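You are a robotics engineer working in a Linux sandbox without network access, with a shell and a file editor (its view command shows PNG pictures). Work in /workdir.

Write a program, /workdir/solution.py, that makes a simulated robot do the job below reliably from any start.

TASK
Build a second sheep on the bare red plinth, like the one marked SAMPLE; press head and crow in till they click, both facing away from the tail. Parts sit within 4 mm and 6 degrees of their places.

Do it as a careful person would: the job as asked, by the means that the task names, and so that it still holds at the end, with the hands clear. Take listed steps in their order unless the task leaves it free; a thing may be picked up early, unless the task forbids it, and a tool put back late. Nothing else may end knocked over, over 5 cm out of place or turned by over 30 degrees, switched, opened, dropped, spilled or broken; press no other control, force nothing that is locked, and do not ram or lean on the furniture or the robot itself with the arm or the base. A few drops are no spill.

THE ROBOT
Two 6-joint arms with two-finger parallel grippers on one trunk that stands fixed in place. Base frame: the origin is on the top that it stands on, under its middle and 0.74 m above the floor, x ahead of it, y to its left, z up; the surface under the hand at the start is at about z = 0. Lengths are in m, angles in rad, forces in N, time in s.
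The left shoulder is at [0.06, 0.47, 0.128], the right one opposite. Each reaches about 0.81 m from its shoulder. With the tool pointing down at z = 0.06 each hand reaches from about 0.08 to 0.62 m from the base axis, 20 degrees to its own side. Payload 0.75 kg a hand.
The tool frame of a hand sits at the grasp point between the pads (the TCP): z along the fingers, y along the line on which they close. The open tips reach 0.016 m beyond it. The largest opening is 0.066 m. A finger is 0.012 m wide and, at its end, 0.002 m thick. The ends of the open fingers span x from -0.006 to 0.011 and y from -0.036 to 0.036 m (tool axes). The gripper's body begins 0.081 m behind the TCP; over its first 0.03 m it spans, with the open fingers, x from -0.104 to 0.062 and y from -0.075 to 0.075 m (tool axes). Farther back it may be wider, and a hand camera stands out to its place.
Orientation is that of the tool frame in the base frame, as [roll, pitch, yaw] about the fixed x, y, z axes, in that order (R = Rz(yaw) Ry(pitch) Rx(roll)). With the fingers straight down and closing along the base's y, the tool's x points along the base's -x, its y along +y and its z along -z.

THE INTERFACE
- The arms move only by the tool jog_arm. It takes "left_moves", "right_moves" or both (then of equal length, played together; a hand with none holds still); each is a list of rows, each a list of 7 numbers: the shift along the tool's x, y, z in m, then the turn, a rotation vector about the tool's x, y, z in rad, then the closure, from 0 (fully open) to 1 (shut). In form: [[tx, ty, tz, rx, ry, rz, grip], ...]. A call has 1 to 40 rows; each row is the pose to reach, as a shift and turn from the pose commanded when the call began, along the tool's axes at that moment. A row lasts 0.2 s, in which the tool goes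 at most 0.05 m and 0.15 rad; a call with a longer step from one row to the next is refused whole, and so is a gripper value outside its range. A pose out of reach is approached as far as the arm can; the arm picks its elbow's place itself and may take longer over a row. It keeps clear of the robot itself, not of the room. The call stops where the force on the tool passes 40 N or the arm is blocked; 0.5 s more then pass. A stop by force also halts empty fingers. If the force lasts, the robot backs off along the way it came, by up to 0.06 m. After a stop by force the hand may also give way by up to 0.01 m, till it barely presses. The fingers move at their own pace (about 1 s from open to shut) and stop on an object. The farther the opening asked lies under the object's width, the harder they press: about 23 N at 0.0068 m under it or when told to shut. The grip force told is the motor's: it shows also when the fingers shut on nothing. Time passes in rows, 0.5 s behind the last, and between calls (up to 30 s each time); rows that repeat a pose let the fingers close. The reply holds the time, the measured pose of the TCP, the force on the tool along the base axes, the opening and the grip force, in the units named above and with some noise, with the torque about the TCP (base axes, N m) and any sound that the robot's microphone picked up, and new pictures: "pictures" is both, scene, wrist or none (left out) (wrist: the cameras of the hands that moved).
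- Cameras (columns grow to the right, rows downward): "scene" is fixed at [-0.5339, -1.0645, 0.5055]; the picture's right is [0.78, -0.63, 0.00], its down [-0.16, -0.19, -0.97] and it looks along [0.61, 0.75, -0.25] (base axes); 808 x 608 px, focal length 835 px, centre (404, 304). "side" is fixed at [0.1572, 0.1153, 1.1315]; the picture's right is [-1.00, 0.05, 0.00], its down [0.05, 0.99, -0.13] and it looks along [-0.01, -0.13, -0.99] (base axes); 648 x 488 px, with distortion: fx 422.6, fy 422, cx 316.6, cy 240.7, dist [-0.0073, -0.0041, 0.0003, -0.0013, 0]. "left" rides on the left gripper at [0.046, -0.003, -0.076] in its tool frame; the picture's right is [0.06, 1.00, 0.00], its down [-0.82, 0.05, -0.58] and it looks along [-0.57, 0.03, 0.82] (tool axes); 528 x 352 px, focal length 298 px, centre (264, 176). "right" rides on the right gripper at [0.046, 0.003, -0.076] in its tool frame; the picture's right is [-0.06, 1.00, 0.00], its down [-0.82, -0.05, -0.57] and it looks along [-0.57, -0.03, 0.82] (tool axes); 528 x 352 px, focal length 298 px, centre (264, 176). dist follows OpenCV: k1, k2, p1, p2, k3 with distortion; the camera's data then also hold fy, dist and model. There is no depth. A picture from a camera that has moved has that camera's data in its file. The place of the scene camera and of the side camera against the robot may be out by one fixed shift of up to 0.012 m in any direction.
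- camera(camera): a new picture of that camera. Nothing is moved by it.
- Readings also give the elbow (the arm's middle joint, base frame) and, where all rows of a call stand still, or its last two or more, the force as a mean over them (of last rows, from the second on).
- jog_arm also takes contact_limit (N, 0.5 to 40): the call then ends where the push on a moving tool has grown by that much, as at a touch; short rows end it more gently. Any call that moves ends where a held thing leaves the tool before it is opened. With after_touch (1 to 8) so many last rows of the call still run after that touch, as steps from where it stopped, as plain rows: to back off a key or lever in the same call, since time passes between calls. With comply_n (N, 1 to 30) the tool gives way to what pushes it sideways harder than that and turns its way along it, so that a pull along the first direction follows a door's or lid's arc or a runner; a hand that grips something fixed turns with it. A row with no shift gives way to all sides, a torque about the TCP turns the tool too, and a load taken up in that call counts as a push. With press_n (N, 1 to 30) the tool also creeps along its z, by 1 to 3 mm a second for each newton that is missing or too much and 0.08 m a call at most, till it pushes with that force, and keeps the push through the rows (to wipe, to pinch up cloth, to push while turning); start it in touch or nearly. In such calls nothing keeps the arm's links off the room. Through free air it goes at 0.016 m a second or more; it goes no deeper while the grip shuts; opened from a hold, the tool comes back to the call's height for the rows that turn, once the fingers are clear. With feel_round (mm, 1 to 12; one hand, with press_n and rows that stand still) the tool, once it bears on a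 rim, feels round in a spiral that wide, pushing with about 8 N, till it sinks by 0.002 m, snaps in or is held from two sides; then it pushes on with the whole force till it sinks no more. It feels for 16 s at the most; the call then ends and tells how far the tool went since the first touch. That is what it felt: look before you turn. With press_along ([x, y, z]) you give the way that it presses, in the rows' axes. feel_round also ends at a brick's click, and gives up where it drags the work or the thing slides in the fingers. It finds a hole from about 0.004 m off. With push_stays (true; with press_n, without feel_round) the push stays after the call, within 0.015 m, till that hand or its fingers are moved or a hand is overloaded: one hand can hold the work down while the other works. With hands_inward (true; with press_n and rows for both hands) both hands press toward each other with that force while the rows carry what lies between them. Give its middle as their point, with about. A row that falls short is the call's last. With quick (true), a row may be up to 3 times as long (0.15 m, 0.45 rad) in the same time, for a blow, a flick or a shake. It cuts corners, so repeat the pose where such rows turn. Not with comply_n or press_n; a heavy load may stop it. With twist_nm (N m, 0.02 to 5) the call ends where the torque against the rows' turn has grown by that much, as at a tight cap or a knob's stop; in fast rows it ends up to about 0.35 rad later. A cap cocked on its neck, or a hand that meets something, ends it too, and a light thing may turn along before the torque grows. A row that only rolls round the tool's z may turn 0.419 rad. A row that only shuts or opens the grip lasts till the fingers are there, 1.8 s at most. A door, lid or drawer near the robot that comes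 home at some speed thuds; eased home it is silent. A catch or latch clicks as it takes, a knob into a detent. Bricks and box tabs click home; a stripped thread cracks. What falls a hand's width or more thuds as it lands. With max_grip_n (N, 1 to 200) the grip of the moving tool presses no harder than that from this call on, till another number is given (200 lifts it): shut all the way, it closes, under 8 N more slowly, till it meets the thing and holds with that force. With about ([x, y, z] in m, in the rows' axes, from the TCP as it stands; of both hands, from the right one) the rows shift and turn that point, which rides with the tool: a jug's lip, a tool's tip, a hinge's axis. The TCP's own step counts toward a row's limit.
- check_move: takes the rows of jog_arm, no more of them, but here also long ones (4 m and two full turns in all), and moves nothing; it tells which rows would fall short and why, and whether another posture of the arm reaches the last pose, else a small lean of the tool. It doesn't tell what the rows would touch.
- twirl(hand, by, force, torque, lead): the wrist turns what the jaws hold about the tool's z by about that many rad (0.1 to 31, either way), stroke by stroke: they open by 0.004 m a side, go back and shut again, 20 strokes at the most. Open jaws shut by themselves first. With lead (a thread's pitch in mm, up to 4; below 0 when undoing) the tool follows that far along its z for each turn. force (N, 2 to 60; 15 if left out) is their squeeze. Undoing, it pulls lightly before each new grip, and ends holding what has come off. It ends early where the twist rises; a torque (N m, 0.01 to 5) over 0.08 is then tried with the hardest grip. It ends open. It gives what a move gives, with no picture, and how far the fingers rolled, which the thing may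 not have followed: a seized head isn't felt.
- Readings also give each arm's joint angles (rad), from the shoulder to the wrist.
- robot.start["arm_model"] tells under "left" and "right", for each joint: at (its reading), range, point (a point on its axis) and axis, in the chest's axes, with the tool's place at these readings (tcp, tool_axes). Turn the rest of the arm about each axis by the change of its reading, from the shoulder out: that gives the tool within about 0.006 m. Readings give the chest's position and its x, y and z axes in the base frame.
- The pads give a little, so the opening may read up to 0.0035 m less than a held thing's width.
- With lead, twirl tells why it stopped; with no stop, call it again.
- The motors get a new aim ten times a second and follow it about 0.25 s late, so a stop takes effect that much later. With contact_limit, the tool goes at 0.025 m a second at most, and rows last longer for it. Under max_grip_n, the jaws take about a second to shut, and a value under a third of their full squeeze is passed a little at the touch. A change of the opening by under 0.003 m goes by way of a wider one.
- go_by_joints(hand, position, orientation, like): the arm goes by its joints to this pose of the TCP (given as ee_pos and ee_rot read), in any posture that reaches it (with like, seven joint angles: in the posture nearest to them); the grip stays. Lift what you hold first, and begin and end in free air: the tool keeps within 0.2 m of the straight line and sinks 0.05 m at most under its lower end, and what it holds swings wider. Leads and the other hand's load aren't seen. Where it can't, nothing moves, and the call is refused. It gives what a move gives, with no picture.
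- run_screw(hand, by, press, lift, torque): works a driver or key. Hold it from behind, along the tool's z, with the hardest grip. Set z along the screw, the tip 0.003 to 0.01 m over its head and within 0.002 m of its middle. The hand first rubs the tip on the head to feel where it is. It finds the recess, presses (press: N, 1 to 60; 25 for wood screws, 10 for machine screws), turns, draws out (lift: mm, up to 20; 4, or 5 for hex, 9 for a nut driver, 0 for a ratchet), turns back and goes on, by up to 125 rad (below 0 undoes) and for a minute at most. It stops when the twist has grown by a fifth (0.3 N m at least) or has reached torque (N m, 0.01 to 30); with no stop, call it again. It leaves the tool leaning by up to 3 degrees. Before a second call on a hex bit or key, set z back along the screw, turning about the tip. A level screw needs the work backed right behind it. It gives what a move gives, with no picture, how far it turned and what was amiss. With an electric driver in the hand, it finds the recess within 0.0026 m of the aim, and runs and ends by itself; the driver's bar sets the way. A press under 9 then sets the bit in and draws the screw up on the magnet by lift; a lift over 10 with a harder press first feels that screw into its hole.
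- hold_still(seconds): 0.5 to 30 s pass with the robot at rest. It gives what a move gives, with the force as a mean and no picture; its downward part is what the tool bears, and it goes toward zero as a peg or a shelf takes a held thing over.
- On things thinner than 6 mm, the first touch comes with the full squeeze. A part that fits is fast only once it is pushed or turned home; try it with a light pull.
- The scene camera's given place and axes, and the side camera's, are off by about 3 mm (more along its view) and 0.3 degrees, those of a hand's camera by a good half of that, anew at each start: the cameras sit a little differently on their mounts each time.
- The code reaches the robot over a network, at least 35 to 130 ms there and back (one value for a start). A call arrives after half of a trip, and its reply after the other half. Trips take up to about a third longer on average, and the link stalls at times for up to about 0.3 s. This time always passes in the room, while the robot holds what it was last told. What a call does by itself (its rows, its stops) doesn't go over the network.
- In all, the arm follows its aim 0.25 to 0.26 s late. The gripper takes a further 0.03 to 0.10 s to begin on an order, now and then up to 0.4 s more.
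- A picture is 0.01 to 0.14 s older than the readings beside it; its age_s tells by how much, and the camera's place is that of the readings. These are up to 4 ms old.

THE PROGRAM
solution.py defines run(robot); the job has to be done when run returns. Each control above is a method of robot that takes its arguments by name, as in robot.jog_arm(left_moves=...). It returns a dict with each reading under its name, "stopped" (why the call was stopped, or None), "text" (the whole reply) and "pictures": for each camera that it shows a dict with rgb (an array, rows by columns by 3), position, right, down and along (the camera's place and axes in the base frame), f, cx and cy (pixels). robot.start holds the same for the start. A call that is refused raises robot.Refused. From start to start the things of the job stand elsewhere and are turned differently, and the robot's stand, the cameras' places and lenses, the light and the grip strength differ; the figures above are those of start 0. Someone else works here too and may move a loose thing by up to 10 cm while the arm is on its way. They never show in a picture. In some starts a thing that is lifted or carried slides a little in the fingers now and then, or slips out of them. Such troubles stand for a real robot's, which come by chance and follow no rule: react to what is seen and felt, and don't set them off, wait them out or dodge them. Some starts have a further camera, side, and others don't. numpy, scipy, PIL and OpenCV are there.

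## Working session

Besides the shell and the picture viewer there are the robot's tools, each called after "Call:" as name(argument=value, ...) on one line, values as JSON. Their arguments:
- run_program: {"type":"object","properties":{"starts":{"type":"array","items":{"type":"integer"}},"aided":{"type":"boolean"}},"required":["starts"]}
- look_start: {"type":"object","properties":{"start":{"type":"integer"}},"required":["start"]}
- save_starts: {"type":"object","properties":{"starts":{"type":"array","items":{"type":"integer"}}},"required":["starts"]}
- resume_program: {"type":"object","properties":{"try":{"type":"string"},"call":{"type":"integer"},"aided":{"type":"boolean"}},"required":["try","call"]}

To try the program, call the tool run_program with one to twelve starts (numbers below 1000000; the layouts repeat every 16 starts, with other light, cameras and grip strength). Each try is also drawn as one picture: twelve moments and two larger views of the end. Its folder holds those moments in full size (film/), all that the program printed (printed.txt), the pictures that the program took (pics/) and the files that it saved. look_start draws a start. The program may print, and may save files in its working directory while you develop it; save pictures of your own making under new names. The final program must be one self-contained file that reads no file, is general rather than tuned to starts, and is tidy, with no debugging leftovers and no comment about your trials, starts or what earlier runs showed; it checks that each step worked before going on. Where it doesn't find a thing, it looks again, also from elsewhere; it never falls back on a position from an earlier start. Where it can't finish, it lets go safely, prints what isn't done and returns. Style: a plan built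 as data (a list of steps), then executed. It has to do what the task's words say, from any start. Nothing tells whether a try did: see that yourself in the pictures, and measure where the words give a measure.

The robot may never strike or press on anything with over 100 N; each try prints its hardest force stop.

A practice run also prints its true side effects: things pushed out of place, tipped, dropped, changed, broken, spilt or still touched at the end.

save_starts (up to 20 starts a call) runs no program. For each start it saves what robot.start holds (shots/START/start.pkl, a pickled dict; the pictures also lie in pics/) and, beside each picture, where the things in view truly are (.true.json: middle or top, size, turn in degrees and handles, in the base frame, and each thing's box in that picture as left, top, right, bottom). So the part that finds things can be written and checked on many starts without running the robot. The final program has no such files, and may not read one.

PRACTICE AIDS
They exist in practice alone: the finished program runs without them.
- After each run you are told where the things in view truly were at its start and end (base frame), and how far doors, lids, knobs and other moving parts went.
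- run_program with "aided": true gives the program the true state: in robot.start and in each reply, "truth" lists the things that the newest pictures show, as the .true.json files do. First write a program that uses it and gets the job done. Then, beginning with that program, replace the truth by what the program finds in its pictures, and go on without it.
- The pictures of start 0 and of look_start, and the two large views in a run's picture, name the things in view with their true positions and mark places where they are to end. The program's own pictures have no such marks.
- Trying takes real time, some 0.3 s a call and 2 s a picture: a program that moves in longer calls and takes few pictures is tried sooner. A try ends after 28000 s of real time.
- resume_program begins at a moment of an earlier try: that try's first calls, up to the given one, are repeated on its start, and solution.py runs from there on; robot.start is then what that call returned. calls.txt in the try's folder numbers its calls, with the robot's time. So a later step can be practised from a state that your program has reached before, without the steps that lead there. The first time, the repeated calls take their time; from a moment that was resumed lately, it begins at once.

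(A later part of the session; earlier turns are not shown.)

```bash
cd /workdir; cat src/i_builder.py; cat ex/dev.py ex/e6.py mk.sh build.py
```

```text
# ------------------------------------------------------------------ skills

SURVEY = {"left": [(0.30, 0.30), (0.48, 0.22), (0.42, 0.0), (0.17, 0.05), (0.30, -0.12)],
          "right": [(0.44, -0.17), (0.17, -0.14)]}
PARKING = {"left": pose(DOWN, (0.33, 0.41, 0.32)), "right": pose(DOWN, (0.33, -0.47, 0.32))}
SAFE_HEIGHT = 0.265
STANDOFF = 0.045


class Builder:
    def __init__(self, robot):
        self.left, self.right = self.arms = [Arm(robot, "left"), Arm(robot, "right")]
        self.world = World(self.arms)
        self.active = None

    # ---- moving

    def travel(self, arm, q):
        if self.active not in (None, arm):
            self.travel(self.active, self.active.joints(PARKING[self.active.hand]))
        self.active = arm
        arm.follow(Space(self.world, arm).route(arm.aim, q))

    def lift_arms(self):
        for arm in (self.right, self.left):
            arm.sync()
            arm.open()
            T, shoulder = arm.tool, SHOULDERS[arm.hand]
            if arm is self.right and T[1, 3] > -0.2:
                T[:2, 3] = shoulder[:2] + 0.42 * unit(T[:2, 3] - shoulder[:2])
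            T[2, 3] = max(T[2, 3], 0.31)
            arm.slide(T, 0.04)
        self.right.follow([self.right.joints(PARKING["right"])])

    # ---- looking

    def snap(self, arm):
        view = arm.snap()
        if arm.grey is None:
            arm.grey = view.grey
        if arm.mount_support < 0.7 and view.gap > 60 and arm.load is None:
            arm.fit_mount(view)
        arm.mask_fingers(view)
        self.world.calibration.refresh(view)
        return view

    def survey(self):
        world = self.world
        for arm in self.arms:
            for x, y in SURVEY[arm.hand]:
                if arm is self.left or any(thing.T is None for thing in world.loose):
                    self.travel(arm, Space(world, arm).viewpoint(np.array([[x, y, 0]]), 0.4, lowest=SAFE_HEIGHT))
                    world.notice(self.snap(arm))

    def track(self, thing, views, turn_by=3, shift_by=4):
        """Bring a thing's place up to date; it must be seen about where it was."""
        fit = self.world.refit(thing, views, turn_by, shift_by)
        if fit.support < 0.45 or fit.matched() < 12:
            thing.lost = True
            raise Setback(f"the {thing.name} is not where it was")
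        self.world.accept(thing, fit)
        return fit

    def inspect(self, thing, arm):
        """Look at a small loose thing from two sides."""
        world, views, points = self.world, [], thing.cloud[::12]
        for _ in range(2):
            q = Space(world, arm, [thing]).viewpoint(points, 0.19, apart_from=[unit(points.mean(0) - v.T[:3, 3]) for v in views])
            if q is None:
                raise Setback(f"no view of the {thing.name}")
            self.travel(arm, q)
            views.append(self.snap(arm))
            world.landmarks(views[-1])
        fit = world.search(thing, views, thing.pose[:3, 3], 0.07)
        if fit is None:
            raise Setback(f"the {thing.name} is not where it was")
        world.accept(thing, fit)
        return views

    # ---- choosing

    def best_goal(self, arm, thing, grip, held, goals, host):
        """The cost and pose of the best of the goals for a thing that lies at held in the tool."""
        space, bystanders = Space(self.world, arm, [thing]), Space(self.world, arm, [thing, *host])
        options = []
        for goal, cost in goals:
            q = arm.joints(goal @ inv(held))
            if joint_room(q) > 0.05:
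                options.append((cost + strain(q) + 0.03 * np.abs(q - arm.q).sum(), goal))
        best = np.inf, None
        for cost, goal in sorted(options, key=lambda option: option[0]):
            if cost >= best[0]:
                break
            T = goal @ inv(held)
            poses = [T, shift(z=0.02) @ T, shift(z=0.045) @ T, T @ shift(z=-0.02), T @ shift(z=-STANDOFF)]
            room = least(space.reaches(P, grip.opening, 0.008) for P in poses)
            room = min(room, bystanders.thing_clearance(thing.shape, goal, 0.008))
            if room > 0 and cost + crowding(room) < best[0]:
                best = cost + crowding(room), goal
        return best

    def best_grip(self, thing, grips, goals, host, arms):
        """The cost, arm and grip with which a thing is best taken to one of the goals."""
        options, spaces = [], {arm: Space(self.world, arm) for arm in arms}
        for arm, grip in itertools.product(arms, grips):
            q = arm.joints(thing.pose @ grip.T)
            if joint_room(q) > 0.05:
                options.append((grip.cost + strain(q) + 0.03 * np.abs(q - arm.q).sum(), arm, grip))
        best = np.inf, None, None
        for cost, arm, grip in sorted(options, key=lambda option: option[0]):
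            if cost + 0.2 >= best[0]:
                break
            T = thing.pose @ grip.T
            poses = [(T, grip.width + 5), (T, grip.opening), (T @ shift(z=-0.012), grip.opening),
                     (T @ shift(z=-0.025), grip.opening), (T @ shift(z=-STANDOFF), WIDE), (shift(z=0.04) @ T, WIDE)]
            room = least(spaces[arm].reaches(P, gap, 0.008) for P, gap in poses[:2])
            if room > 0 and cost + crowding(room) < best[0]:
                room = min(room, least(spaces[arm].reaches(P, gap, 0.008) for P, gap in poses[2:]))
            if room > 0 and cost + crowding(room) < best[0]:
                cost += crowding(room) + self.best_goal(arm, thing, grip, inv(grip.T), goals, host)[0]
                if cost < best[0]:
                    best = cost, arm, grip
        return best

    # ---- handling

    def grasp(self, arm, thing, grip, views=()):
        arm.open()
        self.travel(arm, arm.joints(thing.pose @ grip.T @ shift(z=-STANDOFF)))
        views = [*views, self.snap(arm)]
        if thing.on is None:
            self.track(thing, views)
        else:
            self.track(thing.on, views[-1:])
        arm.open(grip.opening)
        back = -(thing.pose @ grip.T)[:3, 2]
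        arm.slide(shift(*0.008 * back) @ thing.pose @ grip.T)
        arm.arrive(thing.pose @ grip.T, back)
        self.track(thing, [*views, self.snap(arm)], 2, 1.5)
        if norm(apply(arm.tool, PAD) - apply(thing.pose @ grip.T, PAD)) > 1.5 * MM:
            arm.arrive(thing.pose @ grip.T, back)
        arm.set_grip(1)
        if not -4 < arm.gap - grip.width < 1.5:
            raise Setback(f"the fingers shut to {arm.gap:.0f} mm on the {thing.name}")
        thing.put(thing.pose, arm)
        thing.T, arm.load, arm.held_by = centred(thing.T, grip), thing, grip

    def check_load(self, arm, view=None):
        if arm.gap < arm.held_by.width - 4.5:
            raise Setback(f"the {arm.load.name} slipped out")
        if view:
            self.track(arm.load, [view], 4, 2)

    def release(self, arm, host):
        thing, arm.load = arm.load, None
        thing.put(thing.pose, host)
        arm.open(arm.held_by.opening)
        arm.slide(arm.target @ shift(z=-STANDOFF))
        arm.open()

    def insert(self, arm, host, seat, sunk, aside):
        """Lower the load into its hole; at its seat on the host it is sunk by so many mm."""
        thing = arm.load
        self.travel(arm, arm.joints(self.over(arm, host, seat, sunk + 22) @ shift(y=aside)))
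        view = self.snap(arm)
        self.track(host, [view], 2, 3)
        self.check_load(arm, view)
        for height in (18, 11):
            arm.slide(self.over(arm, host, seat, sunk + height))
        tip = np.array([0, 0, thing.shape.low[2]])
        for _ in range(3):
            arm.arrive(self.over(arm, host, seat, sunk + 3), UP, apply(thing.T, tip))
            if thing is self.world.body:
                break
            self.track(host, [self.snap(arm)], 1, 2)
            if norm((apply(inv(host.pose @ seat) @ thing.pose, tip) - tip)[:2]) < 0.8 * MM:
                break
        print(thing.name, ((apply(inv(host.pose @ seat) @ thing.pose, tip) - tip) / MM).round(1), end=" ")
        if self.lower(arm, host, seat, sunk - 4, 6) > sunk - 3:
            arm.slide(self.over(arm, host, seat, sunk + 15))
            raise Setback(f"the {thing.name} did not enter its hole")

    def over(self, arm, host, seat, height):
        """The tool pose that holds the load so many mm over its seat."""
        return host.pose @ seat @ shift(z=height * MM) @ inv(arm.load.T)

    def lower(self, arm, host, seat, goal, give):
        """Lower the load to goal mm over its seat, or till the arm yields by give mm; tells where it got."""
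        def height(tool):
            return (inv(host.pose @ seat) @ tool @ arm.load.T)[2, 3] / MM

        while height(arm.tool) > goal + 0.5 and height(arm.target) > height(arm.tool) - give + 0.5:
            arm.slide(self.over(arm, host, seat, max(height(arm.tool) - give, min(goal, height(arm.target) - 1.5))), 0.004)
            TRACE.append(f"c{len(arm.robot.log) - 1} lower {height(arm.target):.1f} {height(arm.tool):.1f} {arm.force.round(0)} {arm.reply['text'].split('chest position')[0].split(']')[-1].strip()} {'CLICK' * ('click' in arm.reply['text'])}")
        return height(arm.tool)

    def ease(self, arm):
        """Take the pressure off."""
        arm.slide(shift(z=arm.tool[2, 3] - arm.target[2, 3]) @ arm.target, 0.004)

    def stand_leg(self, k):
        world, leg = self.world, self.world.legs[k]
        goals = [(world.plinth.pose @ leg_seat(k) @ pose(rz(a * 15 * DEG)), 0) for a in range(24)]
        _, arm, grip = self.best_grip(leg, list(round_grips(leg.pose, [66], 10, 28, [0])), goals, [world.plinth], [self.left])
        self.grasp(arm, leg, grip)
        arm.slide(shift(z=0.04) @ arm.target)
        self.check_load(arm)
        seat = inv(world.plinth.pose) @ self.best_goal(arm, leg, grip, leg.T, goals, [world.plinth])[1]
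        self.insert(arm, world.plinth, seat, LEG_DEPTH, 0.014)
        print("left", self.lower(arm, world.plinth, seat, -2, 6).round(1))
        self.ease(arm)
        self.release(arm, world.plinth)
        leg.T = leg_seat(k)
        self.track(world.plinth, [self.snap(arm)])

    def set_body(self):
        world, body = self.world, self.world.body
        goals = [(world.plinth.pose @ pose(rz(a)) @ BODY_SEAT, 0) for a in (0, np.pi)]
        _, arm, grip = self.best_grip(body, list(top_grips((0, 0, 35), 57, WIDE)), goals, [world.plinth, *world.legs], [self.left])
        self.grasp(arm, body, grip)
        arm.slide(shift(z=0.04) @ arm.target)
        self.check_load(arm, self.snap(arm))
        seat = inv(world.plinth.pose) @ self.best_goal(arm, body, grip, body.T, goals, [world.plinth, *world.legs])[1]
        self.insert(arm, world.plinth, seat, 15, 0.075)
        print("left", self.lower(arm, world.plinth, seat, -4, 10).round(1))
        self.ease(arm)
        self.release(arm, world.plinth)
        body.T = seat
        self.track(world.plinth, [self.snap(arm)])

    def plug(self, name):
        world = self.world
        thing = getattr(world, name)
        views = self.inspect(thing, self.left if thing.pose[1, 3] > -0.13 else self.right)
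        heights, width, opening = {"head": ([8, 10], 22, 36), "crow": ([3.5, 5], 16, 28)}[name]
        grips = list(round_grips(thing.pose, heights, width, opening, range(40, 91, 5)))
        goals = [(world.body.pose @ socket(name) @ shift(z=4 * MM) @ pose(rz(a * 15 * DEG)), abs(a) / 30) for a in range(-11, 13)]
        cost, arm, grip = self.best_grip(thing, grips, goals, [world.body], self.arms)
        if arm is None:
            raise Setback(f"no grip on the {name}")
        print(name, arm.hand, "cost", round(cost, 2), "slope", np.degrees(angle(-grip.T[:3, 2], UP)).round(), "cam up", grip.T[2, 0].round(1), "tilt", np.degrees(angle(-(thing.pose @ grip.T)[:3, 2], UP)).round())
        self.grasp(arm, thing, grip, views)
        arm.slide(shift(z=0.04) @ arm.target)
        self.check_load(arm, self.snap(arm))
        seat = inv(world.body.pose) @ self.best_goal(arm, thing, grip, thing.T, goals, [world.body])[1] @ shift(z=-4 * MM)
        self.travel(arm, arm.joints(shift(z=0.05) @ self.over(arm, world.body, seat, 14) @ shift(z=-0.13)))
        self.track(world.plinth, [self.snap(arm)], 3, 8)
        self.insert(arm, world.body, seat, PEG_LENGTH, 0)
        print("left", self.lower(arm, world.body, seat, 3, 5).round(1))
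        self.ease(arm)
        self.check_load(arm, self.snap(arm))
        self.release(arm, world.body)
        view = self.snap(arm)
        self.track(world.body, [view])
        self.track(thing, [view], 6, 3)
        print(name, "sits", (thing.T[:3, 3] / MM).round(1), np.degrees(rotvec(thing.T[:3, :3])).round(1))

    def face(self, name):
        world, arm = self.world, self.left
        thing, body = getattr(world, name), world.body
        centre, width, opening = {"head": ((14, 0, 28), 25.5, 40), "crow": ((-1, 0, 27), 18, 34)}[name]
        goals = [(body.pose @ socket(name), 0)]
        cost, arm, grip = self.best_grip(thing, list(top_grips(centre, width, opening, (0, 10, -10, 20, -20))), goals, [body], self.arms)
        print("face", cost, arm and arm.hand)
        self.grasp(arm, thing, grip)
        print("gap", arm.gap)
        self.check_load(arm, self.snap(arm))
        seat = inv(body.pose) @ thing.pose
        yaw, height = heading(seat), (seat[2, 3] - BODY_TOP * MM) / MM
        route = []
        for a in np.linspace(yaw, 0, int(abs(yaw) / 0.1) + 2):
            route.append(arm.joints(self.over(arm, body, socket(name) @ pose(rz(a)), height)))
        arm.follow(route, 0.004)
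        view = self.snap(arm)
        self.check_load(arm, view)
        self.track(body, [view], 2, 2)
        seat = inv(body.pose) @ thing.pose
        print("turned", (seat[:3, 3] / MM).round(1), np.degrees(rotvec(seat[:3, :3])).round(1))
        self.release(arm, body)
        view = self.snap(arm)
        self.track(body, [view])
        self.track(thing, [view], 6, 3)
        print(name, "sits", (thing.T[:3, 3] / MM).round(1), np.degrees(rotvec(thing.T[:3, :3])).round(1))

    def click(self, name):
        world, arm = self.world, self.left
        thing, body = getattr(world, name), world.body
        top, gap = {"head": (48, 4), "crow": (36.5, 6)}[name]
        options = [Grip(pinch((0, 0, top + 5.4), rz(a)[:, 1], -UP), gap, gap) for a in (0, np.pi)]
        grip = max(options, key=lambda g: joint_room(arm.joints(thing.pose @ g.T)) - 0.01 * np.abs(arm.joints(thing.pose @ g.T) - arm.q).sum())
        self.travel(arm, arm.joints(shift(z=0.03) @ thing.pose @ grip.T))
        view = self.snap(arm)
        self.track(body, [view])
        self.track(thing, [view])
        T = thing.pose @ grip.T
        arm.open(gap)
        arm.slide(shift(z=0.012) @ T)
        arm.arrive(shift(z=0.004) @ T, UP)
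        drift = np.zeros(3)
        for depth in np.arange(0, 34, 2):
            arm.slide(shift(*drift - (0, 0, depth * MM)) @ T, 0.004)
            at = apply(arm.tool, PAD) - apply(T, PAD)
            drift[:2] -= 0.8 * at[:2]
            print(depth, (at / MM).round(1), arm.force.round(0), round(arm.gap, 1), arm.reply["text"] if "click" in arm.reply["text"] else "")
            if "click" in arm.reply["text"] or arm.force[2] > 34:
                break
        arm.slide(shift(z=0.035) @ T)
        arm.open()
        view = self.snap(arm)
        self.track(body, [view])
        self.track(thing, [view], 6, 3)
        print(name, "sits", (thing.T[:3, 3] / MM).round(1), np.degrees(rotvec(thing.T[:3, :3])).round(1))
import pickle,time,io,os,traceback
class Rec:
    def __init__(s,robot):
        s._r=robot; s.Refused=robot.Refused; s.start=robot.start; s.log=[]; s.note=None; s.add('start',{},robot.start)
    def add(s,name,kw,r):
        d={k:v for k,v in r.items() if k not in('pictures','arm_model')}
        d['pictures']={c:{k:(cv2.imencode('.png',v[:,:,::-1])[1].tobytes() if k=='rgb' else v) for k,v in p.items()} for c,p in (r.get('pictures') or {}).items()}
        d['call']=name; d['kw']=kw; d['note']=s.note; s.log.append(d)
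    def __getattr__(s,name):
        def f(**kw):
            r=getattr(s._r,name)(**kw); s.add(name,kw,r); return r
        return f
    def save(s): pickle.dump(s.log,open('log.pkl','wb'))
def freeze(obj,robot):
    G={id(v):k for k,v in globals().items() if isinstance(v,(type,Shape)) and getattr(v,'__module__',None)==Shape.__module__}
    G[id(robot)]='ROBOT'; f=io.BytesIO()
    class P(pickle.Pickler):
        def persistent_id(s,o):
            if isinstance(o,np.ndarray) and o.size>100000: return 'NONE'
            if isinstance(o,bytes) and len(o)>20000: return 'NONE'
            return G.get(id(o))
    P(f).dump(obj); return f.getvalue()
def thaw(b,robot):
    class U(pickle.Unpickler):
        def persistent_load(s,k): return None if k=='NONE' else robot if k=='ROBOT' else globals()[k]
    return U(io.BytesIO(b)).load()
FITS=[]
_accept,_refit=World.accept,World.refit
def _track(self,thing,views,*a,_t=Builder.track,**k):
    f=self.world.refit(thing,views,*(a or (3,4))); d=between(thing.pose,f.sightings[-1].view.T@f.sightings[-1].T)
    TRACE.append(f"c{len(getattr(self.left.robot,'log',[]))-1} {thing.name} s={f.support:.2f}/{f.matched():.0f} m={f.share(thing.mark):.2f} {np.degrees(d[:3]).round(1)} {(d[3:]/MM).round(1)}")
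    return _t(self,thing,views,*a,**k)
TRACE=[]; Builder.track=_track
def develop(robot,steps,resume=None):
    robot=Rec(robot); t0=time.time(); np.set_printoptions(suppress=True,linewidth=150); C={}; first=0; calls=0
    try:
        if resume:
            first,calls,b=pickle.load(open(f'/workdir/runs/{resume[0]}/checks.pkl','rb'))[resume[1]]; B=thaw(b,robot)
            for a in B.arms: a.read(robot.start)
        else: B=Builder(robot)
        for i,(name,*args) in enumerate(steps):
            if i<first: continue
            C[i]=(i,calls+len(robot.log)-1,freeze(B,robot)); robot.note=(i,name,*args); TRACE.append(f'--- {i} {name} {args} call {C[i][1]}')
            (getattr(B,name) if isinstance(name,str) else functools.partial(name,B))(*args)
        C[len(steps)]=(len(steps),calls+len(robot.log)-1,freeze(B,robot))
    except Exception as e:
        TRACE.append(traceback.format_exc()); print('FAILED',robot.note,repr(e))
    finally:
        robot.note=None; robot.save(); pickle.dump(C,open('checks.pkl','wb')); open('trace.txt','w').write('\n'.join(TRACE)+'\n'); print('wall',round(time.time()-t0))
def run(robot):
    develop(robot,[('lift_arms',),('survey',),*[('stand_leg',k) for k in range(4)],('set_body',),('plug','head'),('face','head'),('click','head'),('plug','crow'),('face','crow'),('click','crow')],RESUME)
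#!/bin/bash
# mk.sh EXP [RUN STEP]: builds a development solution.py, resuming at a checkpoint if given
if [ -n "$2" ]; then echo "RESUME=('$2',$3)" > ex/_res.py; python -c "
import pickle; print('resume at call',pickle.load(open('runs/$2/checks.pkl','rb'))[$3][1])"; else echo "RESUME=None" > ex/_res.py; fi
python build.py ex/dev.py ex/_res.py $1
import glob,sys
# build.py [experiment file]: all of src (plus the experiment) -> solution.py
s=''.join(open(f).read() for f in sorted(glob.glob('/workdir/src/*.py')))
for f in sys.argv[1:]: s+='\n\n'+open(f).read()
open('/workdir/solution.py','w').write(s); compile(s,'solution.py','exec'); print(s.count('\n'),'lines')
```

```bash
cd /workdir; cat ex/lib.py ex/rp.py ex/hq.py ex/t.py ex/t4.py ex/sf.py; ls runs runs/015_start0 | head -80
```

```text
import sys,glob,pickle,time; sys.path.insert(0,'/workdir/ex')
from ld import load, sheet
exec(''.join(open(f).read() for f in sorted(glob.glob('/workdir/src/*.py'))))
def rpose(d,h): return pose(Rotation.from_euler('xyz',d[h+'_ee_rot']).as_matrix(),d[h+'_ee_pos'])
def history(L,h='left'):
    cmd=None; out=[]
    for i,d in enumerate(L):
        kw=d['kw']
        if d['call']=='go_by_joints' and kw['hand']==h: cmd=pose(Rotation.from_euler('xyz',kw['orientation']).as_matrix(),kw['position'])
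        elif d['call']=='jog_arm' and h+'_moves' in kw:
            r=np.array(kw[h+'_moves'][-1]); cmd=nudge(cmd,np.r_[r[3:6],r[:3]])
            if d['stopped']: cmd=rpose(d,h)
        else: continue
        out.append((i,joints_for(h,cmd),joints_for(h,rpose(d,h)),d))
    return out
def draw(view,items,sc=1,crop=None,gam=.7,reach=3):
    im=(255*np.clip(view.rgb*.6,0,1)**gam).astype(np.uint8)[:,:,::-1]; im=cv2.resize(im,None,fx=sc,fy=sc,interpolation=cv2.INTER_CUBIC); U=[]
    for sh,T in items:
        e=contour(sh,T,view)
        if not len(e.points): continue
        o,w=find_edges(view,e,reach); U.append(e.pixels)
        for u,a,b in zip(e.pixels,o,w): cv2.circle(im,tuple(np.rint(((u+.5)*sc-.5)*8).astype(int)),6,(0,255,0) if b>.3 and abs(a)<1.3 else (0,0,255),-1,cv2.LINE_AA,3)
    if crop:
        U=np.vstack(U) if U else np.array([[264,176]]); c=(U.min(0)+U.max(0))/2; x,y=np.clip((c-crop/2).astype(int),0,view.size-crop)*sc; im=im[y:y+crop*sc,x:x+crop*sc]
    return np.ascontiguousarray(im)
class Fake:
    def __init__(s,L): s.start=L[0]; s.cur=None
    def camera(s,camera): return s.cur
def replay(run,fit=True):
    """arms and a generator of views of a log"""
    L=load(run); r=Fake(L); arms={h:Arm(r,h) for h in('left','right')}
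    def gen():
        for d in L[1:]:
            if d['call']!='camera':
                if 'time' in d:
                    for a in arms.values(): a.read(d)
                continue
            h=d['kw']['camera']; a=arms[h]; r.cur=d; v=a.snap(); v.d=d
            if a.grey is None: a.grey=v.grey
            if fit and a.mount_support<.7 and v.gap>60: a.fit_mount(v)
            a.mask_fingers(v); yield v
    return L,arms,gen()
NAMES={'plinth':'red drilled plinth','body':'woolly sheep body','head':'black sheep head','crow':'wooden crow','sample':'finished sample sheep','lantern':'black candle lantern'}
def truths(L):
    T={}
    for d in L:
        for t in d.get('truth') or []: T[t['name']]=t
    return T
class Replayer:
    class Refused(Exception): pass
    def __init__(s,L): s.L=L; s.start=s.last=L[0]; s.i=0; s.note=None; s.arms=[]
    def save(s): pass
    log=property(lambda s: range(s.i+1))
    def camera(s,camera):
        while True:
            s.i+=1
            if s.i>=len(s.L): raise SystemExit('log ends')
            d=s.L[s.i]
            if d['call']=='camera': return d
            s.last=d
            for a in s.arms: a.read(d)
    def __getattr__(s,name):
        def f(**kw):
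            if s.i+1>=len(s.L): raise SystemExit('log ends')
            if s.L[s.i+1]['call']!='camera': s.i+=1; s.last=s.L[s.i]
            return s.last
        return f
_ai=Arm.__init__
def _ai2(self,robot,hand):
    _ai(self,robot,hand)
    if isinstance(robot,Replayer): robot.arms.append(self)
Arm.__init__=_ai2
# rp.py RUN EXPERIMENT.py first_call last_call [step]: replays a run with the present code and draws the fits between the calls
from lib import *
import io,contextlib,os
if os.path.exists('/workdir/v/a.png'): os.remove('/workdir/v/a.png')
exec(open('/workdir/ex/dev.py').read()); import lib; lib.TRACE=TRACE
run_,lo,hi=sys.argv[1],int(sys.argv[3]),int(sys.argv[4]); R=Replayer(load(run_)); ims=[]; last={}
def show(W,thing,f):
    for s in f.sightings[-1:]:
        v=s.view; key=id(v)
        if not lo<=R.i<=hi: return
        if key not in last:
            last[key]=len(ims); im=(255*np.clip(v.rgb*.6,0,1)**.7).astype(np.uint8)[:,:,::-1].copy(); ims.append(im); KEEP.append(v)
            cv2.putText(im,f'c{R.i}',(3,345),0,.5,(255,255,0),1)
        im=ims[last[key]]; e=contour(W.whole(thing),s.T,v,[(o,inv(v.T)@P) for o,P in W.others(thing,v)])
        if len(e.points):
            o,w=find_edges(v,e,2)
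            for u,a,b in zip(e.pixels,o,w): cv2.circle(im,tuple(np.rint(u*8).astype(int)),6,(0,255,0) if b>.3 and abs(a)<1.3 else (0,0,255),-1,cv2.LINE_AA,3)
KEEP=[]; _c=World.convincing; _a=World.accept; _tr=Builder.track
def acc(W,t,f): show(W,t,f); _a(W,t,f)
World.accept=acc
def tr(B,t,views,*a,**k):
    try: return _tr(B,t,views,*a,**k)
    except Setback: show(B.world,t,B.world.refit(t,views,*(a or (3,4)))); raise
Builder.track=tr
def develop(robot,steps,resume=None):
    C=pickle.load(open(f'/workdir/runs/{run_}/checks.pkl','rb')); base=C[min(C)][1]
    k=int(sys.argv[5]) if len(sys.argv)>5 else max(i for i in C if C[i][1]-base<=lo)
    B=thaw(C[k][2],R); R.i=C[k][1]-base; R.arms=B.arms; R.last=B.left.reply; globals()['B']=B
    for name,*args in steps[k:]:
        if R.i>hi: break
        (getattr(B,name) if isinstance(name,str) else functools.partial(name,B))(*args)
RESUME=None; exec(open(sys.argv[2]).read())
try: run(R)
except BaseException as e: print('END',repr(e)[:150],traceback.extract_tb(e.__traceback__)[-1].name)
print('\n'.join(t for t in TRACE if lo<=int(t.split()[0][1:])<=hi))
if ims: sheet(ims[-12:],min(3,len(ims)),'/workdir/v/a.png')
# hq.py RUN lo hi [hand]: commanded and measured tool poses per call
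from lib import *
L=load(sys.argv[1]); h=sys.argv[4] if len(sys.argv)>4 else 'left'
for i,c,q,d in history(L,h):
    if int(sys.argv[2])<=i<=int(sys.argv[3]):
        print(i,len(d['kw'].get(h+'_moves',[])),'cmd',(skeleton(h,c)[2][:3,3]/MM).round(1),'at',(np.array(d[h+'_ee_pos'])/MM).round(1),'q-c',np.degrees(q-c).round(2),'F',np.round(d[h+'_contact_force']),'gap',round(d[h+'_finger_gap']/MM,1),d['stopped'] or '', d.get('sound') or '')
from lib import *
ims=[]
for run in sys.argv[1:]:
    L,arms,G=replay(run); W=World(list(arms.values())); t=time.time(); V=list(G); V=V[2:]+V[:2]; print(run,[round(a.mount_support,2) for a in arms.values()],f'{time.time()-t:.1f}s',end=' ')
    for v in V:
        W.notice(v); ims.append(draw(v,[(W.whole(x),inv(v.T)@x.pose) for x in W.loose if x.T is not None]))
    T=truths(L); print(f'{time.time()-t:.1f}s',np.degrees(arms['left'].errors).round(2),np.degrees(np.sqrt(np.diag(W.calibration.P)[:7])).round(2))
    o=''
    for x in W.loose:
        if x.T is None: o+=f' {x.name}:MISSING'
        elif NAMES.get(x.name) in T:
            c=T[NAMES[x.name]]; e=(apply(x.pose,x.shape.middle)-c['centre'])*1e3; o+=f" {x.name}:{e[0]:.0f},{e[1]:.0f}"+(f",{e[2]:.0f},t{np.degrees(angle(x.pose[:3,2],UP))-c['tilt']:.0f}" if x.rests else '')
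        else: o+=f' {x.name}@{x.T[0,3]:.3f},{x.T[1,3]:.3f},{x.T[2,3]:.3f}'
    print('  ',o)
sheet(ims[:12],3,'v/a.png')
from lib import *
exec(open('/workdir/ex/dev.py').read())
for run in sys.argv[1:]:
    C=pickle.load(open(f'/workdir/runs/{run}/checks.pkl','rb')); R=Replayer([{}]); B=thaw(C[max(C)][2],R); W=B.world
    for k,l in enumerate(W.legs): l.on=W.plinth; l.T=leg_seat(k)
    B.left.load=None
    t=time.time(); goals=[(W.plinth.pose@pose(rz(a))@BODY_SEAT,0) for a in(0,np.pi)]
    print(run,B.best_grip(W.body,list(top_grips((0,0,35),57,WIDE)),goals,[W.plinth,*W.legs],[B.left])[0],time.time()-t)
    W.body.on=W.plinth; W.body.T=BODY_SEAT; W.body.sighting=None
    for name in('head','crow'):
        thing=getattr(W,name); t=time.time()
        if thing.T is None: print(name,'missing'); continue
        heights,width,opening={"head":([8,10],22,36),"crow":([3.5,5],16,28)}[name]
        grips=list(round_grips(thing.pose,heights,width,opening,[s*a for a in range(40,91,5) for s in(1,-1)]))
        goals=[(W.body.pose@socket(name)@shift(z=4*MM)@pose(rz(a*15*DEG)),abs(a)/30) for a in range(-11,13)]
        cost,arm,grip=B.best_grip(thing,grips,goals,[W.body],B.arms)
        print(name,cost,arm and (arm.hand,np.degrees(angle(-grip.T[:3,2],UP)).round(),grip.T[2,0].round(1),np.degrees(angle(-(thing.pose@grip.T)[:3,2],UP)).round()),round(time.time()-t,1))
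from shp import *
OFF=np.radians([-0.12,0.8,0,2.36,0.93,-2.44])
FP=dict(zt=16.4,x0=-1.5,x1=8.5,yi0=0,yo0=1.8,xm0=-16.8,xm1=17.8,yi1=3.9,yo1=21.8)
def views(L,idx,h='left'):
    p=L[0]['pictures'][h]; C=inv(base.rpose(L[0],h))@base.campose(p)
    v=View(p,np.eye(4)); grey=v.grey
    for s in bulge(.066).solids: v.paint(v.free,s,inv(C),0)
    v.free=cv2.erode(v.free,np.ones((25,25),np.uint8))
    f=fit_pose(finger(FP,.066),inv(C),[v],spread(.17,1.7),reaches=(14,10,8,5,3,2,2),camera_doubt=spread(.001,.01)); C=inv(f.T)
    out=[]
    for i in idx:
        d=L[i]; q=base.ik(h,base.rpose(d,h),-1); v=View(d['pictures'][h],base.fk(h,q+OFF)@C,grey)
        for s in bulge(.066).solids+finger(FP,.066).solids: v.paint(v.free,s,inv(C),0)
        v.free[230:,:60]=0; v.free[230:,-60:]=0
        v.free=cv2.erode(v.free,np.ones((5,5),np.uint8)); out.append(v)
    return out
def tri(vs,px):
    A=np.zeros((3,3)); b=np.zeros(3)
    for v,u in zip(vs,px):
        if u is None: continue
        r=v.ray(np.array(u,float)); M=np.eye(3)-np.outer(r,r); A+=M; b+=M@v.T[:3,3]
    return np.linalg.solve(A,b)
def peg(p): return lathe('wood',[(p['rp']-p['ch'],-p['lp']),(p['rp'],-p['lp']+p['ch']),(p['rp'],0.5)])
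def crow(p):
    return Shape([peg(p),lathe('brown',[(p['rc'],0),(p['rc'],p['hc'])]),lathe('brown',[(p['rs'],1),(p['rs'],24)]),
      ellipsoid('black',(p['bx'],0,p['bz']),np.array([p['ba'],p['bb'],p['bc']]),ry(-p['bt']*DEG)),
      ellipsoid('black',(p['hx'],0,p['hz']),np.ones(3)*p['hr']),
      lathe('yellow',[(p['kr'],0),(p['kt'],p['kl'])],(p['kx'],0,p['kz']),ry((90-p['ka'])*DEG)),
      box('black',(-p['tl'],p['tl']),(-p['tw'],p['tw']),(-p['tt'],p['tt']),(p['tx'],0,p['tz']),ry(-p['ta']*DEG))])
def head(p):
    return Shape([peg(p),lathe('black',[(p['rn'],0),(p['rn'],p['hn'])]),
      ellipsoid('black',(p['sx'],0,p['sz']),np.array([p['sa'],p['sb'],p['sc']]),ry(p['st']*DEG)),
      *[ellipsoid('black',(p['ex'],s*p['ey'],p['ez']),np.array([p['ea'],p['eb'],p['ec']]),rz(s*p['e3']*DEG)@rx(s*p['e1']*DEG)@ry(p['e2']*DEG)) for s in(-1,1)],
      ellipsoid('wool',(p['ux'],0,p['uz']),np.array([p['ua'],p['ub'],p['uc']]))])
def plinth(p): return Shape([box('red',(-p['a'],p['a']),(-p['b'],p['b']),(0,p['h'])),*[hole(x*p['hx'],y*p['hy'],p['h'],p['r']) for x in(-1,1) for y in(-1,1)]])
def block(p): return Shape([box('wood',(-p['a'],p['a']),(-p['b'],p['b']),(0,p['h'])),*[hole(x*p['hx'],0,p['h'],p['r']) for x in(-1,1)]])
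def rack(p): return Shape([box('wood',(-p['a'],p['a']),(-p['b'],p['b']),(0,p['h'])),*[lathe('black',[(p['r'],p['h']),(p['r'],p['top'])],(x*p['hx'],y*p['hy'],0)) for x in(-1,1) for y in(-1,1)]])
def body(p):
    a=np.arange(40)*np.pi/20; pts=[]
    for z,k in((0,'0'),(8,'1'),(19,'2'),(30,'3'),(41,'2'),(52,'1'),(60,'0')):
        c,s=np.cos(a),np.sin(a); n=p['n']; r=(abs(c)**n+abs(s)**n)**(-1/n)
        pts.append(np.c_[p['a'+k]*r*c,p['b'+k]*r*s,np.full(40,z*p['h']/60)])
    return Shape([Solid('wool',np.vstack(pts)),ellipsoid('wool',(p['tx'],0,p['tz']),np.array([p['ta'],p['tb'],p['tc']])),hole(p['h1'],0,p['h'],p['r']),hole(p['h2'],0,p['h'],p['r'])])
CP=dict(rp=4,lp=14,ch=1.2,rc=8,hc=4,rs=3,bx=-2,bz=26,ba=22.9,bb=9,bc=11.5,bt=21.7,hx=16,hz=39.8,hr=8.45,kr=3.3,kt=.1,kl=12,kx=24,kz=40,ka=0,tl=14.7,tw=2.9,tt=4,tx=-30.5,tz=17.5,ta=22.9)
HP=dict(rp=4,lp=14,ch=1.2,rn=10.9,hn=22,sx=12,sz=28,sa=24.8,sb=12.8,sc=14,st=17.5,ex=-4,ey=18,ez=33,ea=5.4,eb=9.8,ec=2.4,e1=-25.5,e2=0,e3=0,ux=0,uz=42,ua=11,ub=11,uc=6)
BP=dict(n=3.42,a0=52.6,b0=23.8,a1=58.3,b1=26.9,a2=60.8,b2=28.2,a3=61.3,b3=28.5,h=60,tx=-63.6,tz=33.7,ta=9.3,tb=7.9,tc=13,h1=33.2,h2=-23.9,r=4.9)
def moved(sh,x,z): return [Solid(s.colour,s.points*1e3,centre=(x,0,z)) for s in sh.solids if s.colour not in('hole','wood')]
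def sample(p):
    return Shape([box('red',(-90,90),(-55,55),(0,40)),*[lathe('black',[(4.9,40),(4.9,95)],(x*31,y*12.5,0)) for x in(-1,1) for y in(-1,1)],*moved(body(BP),p['bx'],p['bz']),*moved(head(HP),p['hx'],p['hz']),*moved(crow(CP),p['cx'],p['cz'])])
runs:
002_start5
004_start11
005_start11
006_start11
007_start0
007_start13
007_start4
008_start1
008_start10
008_start12
008_start14
008_start15
008_start2
008_start3
008_start5
008_start6
008_start7
008_start8
008_start9
009_start10
010_start0
011_start0
011_start5
011_start9
012_start0
012_start9
013_start0
013_start9
014_start0
015_start0

runs/015_start0:
calls.txt
checks.pkl
film
film.png
log.pkl
pics
printed.txt
solution.py
trace.txt
```

View /workdir/start0/pics/000_side.png

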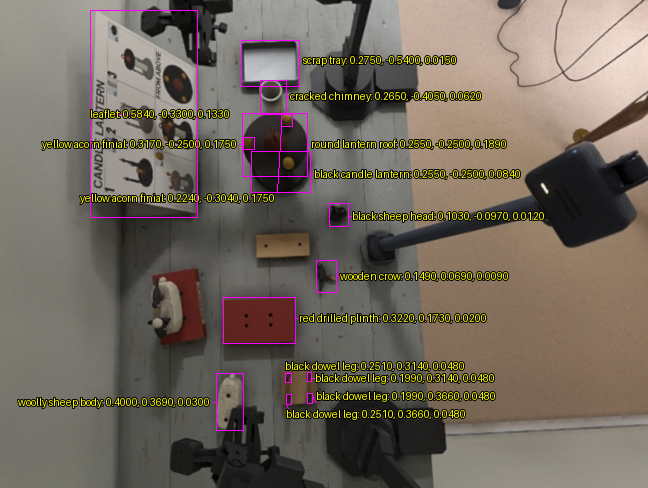

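```bash
cd /workdir; cat runs/015_start0/trace.txt | tail -32; cat ex/shp.py; cat ex/ld.py; export OMP_NUM_THREADS=1; python ex/rp.py 015_start0 ex/e6.py 45 70
```

```text
--- 8 face ['head'] call 226
c4 body s=0.91/208 m=0.73 [-0.3 -0.4  0.4] [ 1.6 -0.3 -0.4]
c9 head s=0.90/292 m=0.90 [-0.5  0.3 -0.1] [ 0.  -0.1 -0.3]
c11 head s=0.89/146 m=0.87 [-0.6  0.1 -0.2] [-0.2 -0.2  0.2]
c13 head s=0.90/155 m=0.89 [-0.1  0.2 -0. ] [-0.1 -0.   0. ]
c13 body s=0.81/25 m=0.00 [ 0.2 -0.   1.4] [-1.3 -1.8 -0.7]
c17 body s=0.89/148 m=0.00 [-0.3 -0.1  0. ] [ 0.5  1.1 -0.2]
c17 head s=0.86/121 m=0.85 [-0.   0.1 -0. ] [-0.  -0.  -0.1]
--- 9 click ['head'] call 243
c19 body s=0.90/157 m=0.00 [0.2 0.1 0.1] [0.1 0.5 0. ]
c19 head s=0.88/119 m=0.86 [-0.  0.  0.] [ 0.  -0.  -0.1]
c43 body s=0.75/120 m=0.00 [ 1.1  0.5 -0.8] [-0.6  1.3 -5. ]
c43 head s=0.87/106 m=0.85 [0.3 0.4 0.1] [ 0.2  0.2 -1.5]
--- 10 plug ['crow'] call 269
c50 crow s=0.76/307 m=0.72 [-0.1  0.2  0.2] [ 0.4  0.3 -0.3]
c56 crow s=0.58/380 m=0.52 [0.6 0.4 0.4] [-2.  -1.2  0.7]
c62 crow s=0.59/140 m=0.59 [-1.6  1.9 -2.4] [-0.6  1.  -0.4]
Traceback (most recent call last):
  File "solution.py", line 1584, in develop
    (getattr(B,name) if isinstance(name,str) else functools.partial(name,B))(*args)
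    ~~~~~~~~~~~~~~~~~~~~~~~~~~~~~~~~~~~~~~~~~~~~~~~~~~~~~~~~~~~~~~~~~~~~~~~~^^^^^^^
  File "solution.py", line 1471, in plug
    seat = inv(world.body.pose) @ self.best_goal(arm, thing, grip, thing.T, goals, [world.body])[1] @ shift(z=-4 * MM)
           ~~~~~~~~~~~~~~~~~~~~~^~~~~~~~~~~~~~~~~~~~~~~~~~~~~~~~~~~~~~~~~~~~~~~~~~~~~~~~~~~~~~~~~~~
ValueError: matmul: Input operand 1 does not have enough dimensions (has 0, gufunc core with signature (n?,k),(k,m?)->(n?,m?) requires 1)

import sys; sys.path.insert(0,'/workdir/ex')
import ld, base, pickle
from ld import load, sheet
for f in ('a_geometry','b_shapes','d_vision'): exec(open(f'/workdir/src/{f}.py').read())
def draw(view,items,sc=3,crop=None,gam=.7,reach=3):
    im=(255*np.clip(view.rgb*.6,0,1)**gam).astype(np.uint8)[:,:,::-1]; im=cv2.resize(im,None,fx=sc,fy=sc,interpolation=cv2.INTER_CUBIC); U=[]
    for sh,T in items:
        e=contour(sh,T,view)
        if not len(e.points): continue
        o,w=find_edges(view,e,reach); U.append(e.pixels)
        for u,a,b in zip(e.pixels,o,w): cv2.circle(im,tuple(np.rint(((u+.5)*sc-.5)*8).astype(int)),8,(0,255,0) if b>.3 and abs(a)<1.3 else (0,0,255),-1,cv2.LINE_AA,3)
    if crop:
        U=np.vstack(U) if U else np.array([[264,176]]); c=(U.min(0)+U.max(0))/2; x,y=np.clip((c-crop/2).astype(int),0,view.size-crop)*sc; im=im[y:y+crop*sc,x:x+crop*sc]
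    return np.ascontiguousarray(im)
def finger(p,gap):
    out=[]
    for s in(-1,1):
        c=[[x,s*(gap*500+y),z] for z,xs,ys in((p['zt'],(p['x0'],p['x1']),(p['yi0'],p['yo0'])),(-30,(p['xm0'],p['xm1']),(p['yi1'],p['yo1']))) for x in xs for y in ys]
        out.append(Solid('black',c))
    return Shape(out)
def bulge(gap):
    out=[]
    for s in(-1,1):
        g=gap*500
        out.append(Solid('black',[[x,s*(g+y),z] for z,xs,ys in((-30,(-20,20),(2,20)),(-42,(-23,25),(2.5,23)),(-47,(-25,29),(3,23)),(-58,(-28,30),(3,23)),(-85,(-20,20),(3,23))) for x in xs for y in ys]))
    return Shape(out)
def shape_fit(make,p,free,obs,rounds=(8,5,3,3,2,2,2),sig=3.,doubt=spread(10,10),camd=CAMERA_DOUBT):
    """obs: list of groups dict(T, views); joint fit of shape params, group poses and per view nudges"""
    p=dict(p); p0=dict(p); n=len(free)
    for g in obs: g.setdefault('own',[np.zeros(6) for _ in g['views']]); g['T0']=g['T']
    N=n+sum(6+6*len(g['views']) for g in obs)
    for reach in rounds:
        H=np.zeros((N,N)); b=np.zeros(N); H[:n,:n]=np.eye(n)/sig**2; b[:n]=[(p0[k]-p[k])/sig**2 for k in free]; a=n; cache={}; tot=[]
        for g in obs:
            P=np.linalg.inv(g.get('doubt',doubt)); H[a:a+6,a:a+6]+=P; b[a:a+6]+=P@between(g['T'],g['T0']); g['a']=a; a+=6
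            for v,own in zip(g['views'],g['own']):
                key=getattr(v,'arg',None)
                mk=lambda q:make(q) if key is None else make(q,key)
                if key not in cache: cache[key]=(mk(p),[mk({**p,k:p[k]+.05}) for k in free])
                sh,ds=cache[key]; T=nudge(inv(v.T)@g['T'],own); e=contour(sh,T,v)
                A=carry(inv(v.T)@g['T']); P=np.linalg.inv(A@camd@A.T); H[a:a+6,a:a+6]+=P; b[a:a+6]-=P@own
                if len(e.points)>3:
                    o,w=find_edges(v,e,reach); tot.append((w*(abs(o)<1.3)).mean()); g['res']=np.median(abs(o[w>.3]))
                    seen=apply(T,e.points); push=np.c_[e.normals,-(e.normals*seen[:,:2]).sum(1)/seen[:,2]]*v.f/seen[:,2:]@T[:3,:3]; J6=np.c_[np.cross(e.points,push),push]
                    # move each sample with the vertices that span its tangent plane
                    own_s=np.argmin([abs(s.distance(e.points))+(e.colours!=s.colour) for s in sh.solids],0); Js=np.zeros((len(o),n))
                    for i,s in enumerate(sh.solids):
                        k=np.where(own_s==i)[0]
                        if not len(k): continue
                        tri=ConvexHull(s.points).simplices; V=s.points[tri]; E1,E2=V[:,1]-V[:,0],V[:,2]-V[:,0]; Nn=np.cross(E1,E2); ok=norm(Nn)>1e-12; tri,V,E1,E2,Nn=tri[ok],V[ok],E1[ok],E2[ok],Nn[ok]
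                        M=np.linalg.inv(np.stack([E1,E2,unit(Nn)],2)); c=np.einsum('tij,ktj->kti',M,e.points[k][:,None]-V[None,:,0]); bar=np.concatenate([1-c[...,:2].sum(-1,keepdims=True),c[...,:2]],-1)
                        best=(abs(c[...,2])*1e3+(-bar).clip(0).sum(-1)).argmin(1); bw=bar[np.arange(len(k)),best]
                        for j,d in enumerate(ds): Js[k,j]=(np.einsum('kv,kvj->kj',bw,(d.solids[i].points-s.points)[tri[best]])*push[k]).sum(1)/.05
                    J=np.zeros((len(o),N)); J[:,:n]=Js; J[:,g['a']:g['a']+6]=J6; J[:,a:a+6]=J6
                    w=w/(1+(o/(.25*reach))**2)/(.6+.25*reach)**2; H+=J.T@(J*w[:,None]); b+=J.T@(w*o)
                a+=6
        x=np.linalg.solve(H,b); a=n
        for k,d in zip(free,x): p[k]+=d
        for g in obs:
            g['T']=nudge(g['T'],x[a:a+6]); a+=6
            for own in g['own']: own+=x[a:a+6]; a+=6
    sd=np.sqrt(np.diag(np.linalg.inv(H)))
    print('support',np.round(tot,2)); print(', '.join(f'{k}={p[k]:.2f}({s:.2f})' for k,s in zip(free,sd)))
    return p
def seen(g): return [nudge(inv(v.T)@g['T'],o) for v,o in zip(g['views'],g['own'])]
import sys; sys.path.insert(0,'/workdir/ex')
from base import *
np.set_printoptions(suppress=True,linewidth=200,precision=3)
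def load(run):
    L=pickle.load(open(f'/workdir/runs/{run}/log.pkl','rb'))
    for d in L:
        for c,p in d['pictures'].items():
            p['bgr']=cv2.imdecode(np.frombuffer(p['rgb'],np.uint8),1); p['rgb']=p['bgr'][:,:,::-1]
    return L
def sheet(ims,n,path,sc=1):
    ims=list(ims)
    while len(ims)%n: ims.append(np.zeros_like(ims[0]))
    a=np.vstack([np.hstack(ims[i:i+n]) for i in range(0,len(ims),n)])
    cv2.imwrite(path,cv2.resize(a,None,fx=sc,fy=sc,interpolation=cv2.INTER_AREA if sc<1 else cv2.INTER_CUBIC) if sc!=1 else a)
crow left cost 2.89 slope 75.0 cam up 1.0 tilt 18.0
END ValueError('matmul: Input operand 1 does not have enough dimensions (has 0, gufunc core with signature (n?,k),(k,m?)->(n?,m?) requires 1)') plug
c50 crow s=0.76/307 m=0.72 [-0.1  0.2  0.2] [ 0.4  0.3 -0.3]
c56 crow s=0.58/380 m=0.52 [0.6 0.4 0.4] [-2.  -1.2  0.7]
c62 crow s=0.59/140 m=0.59 [-1.6  1.9 -2.4] [-0.6  1.  -0.4]
```

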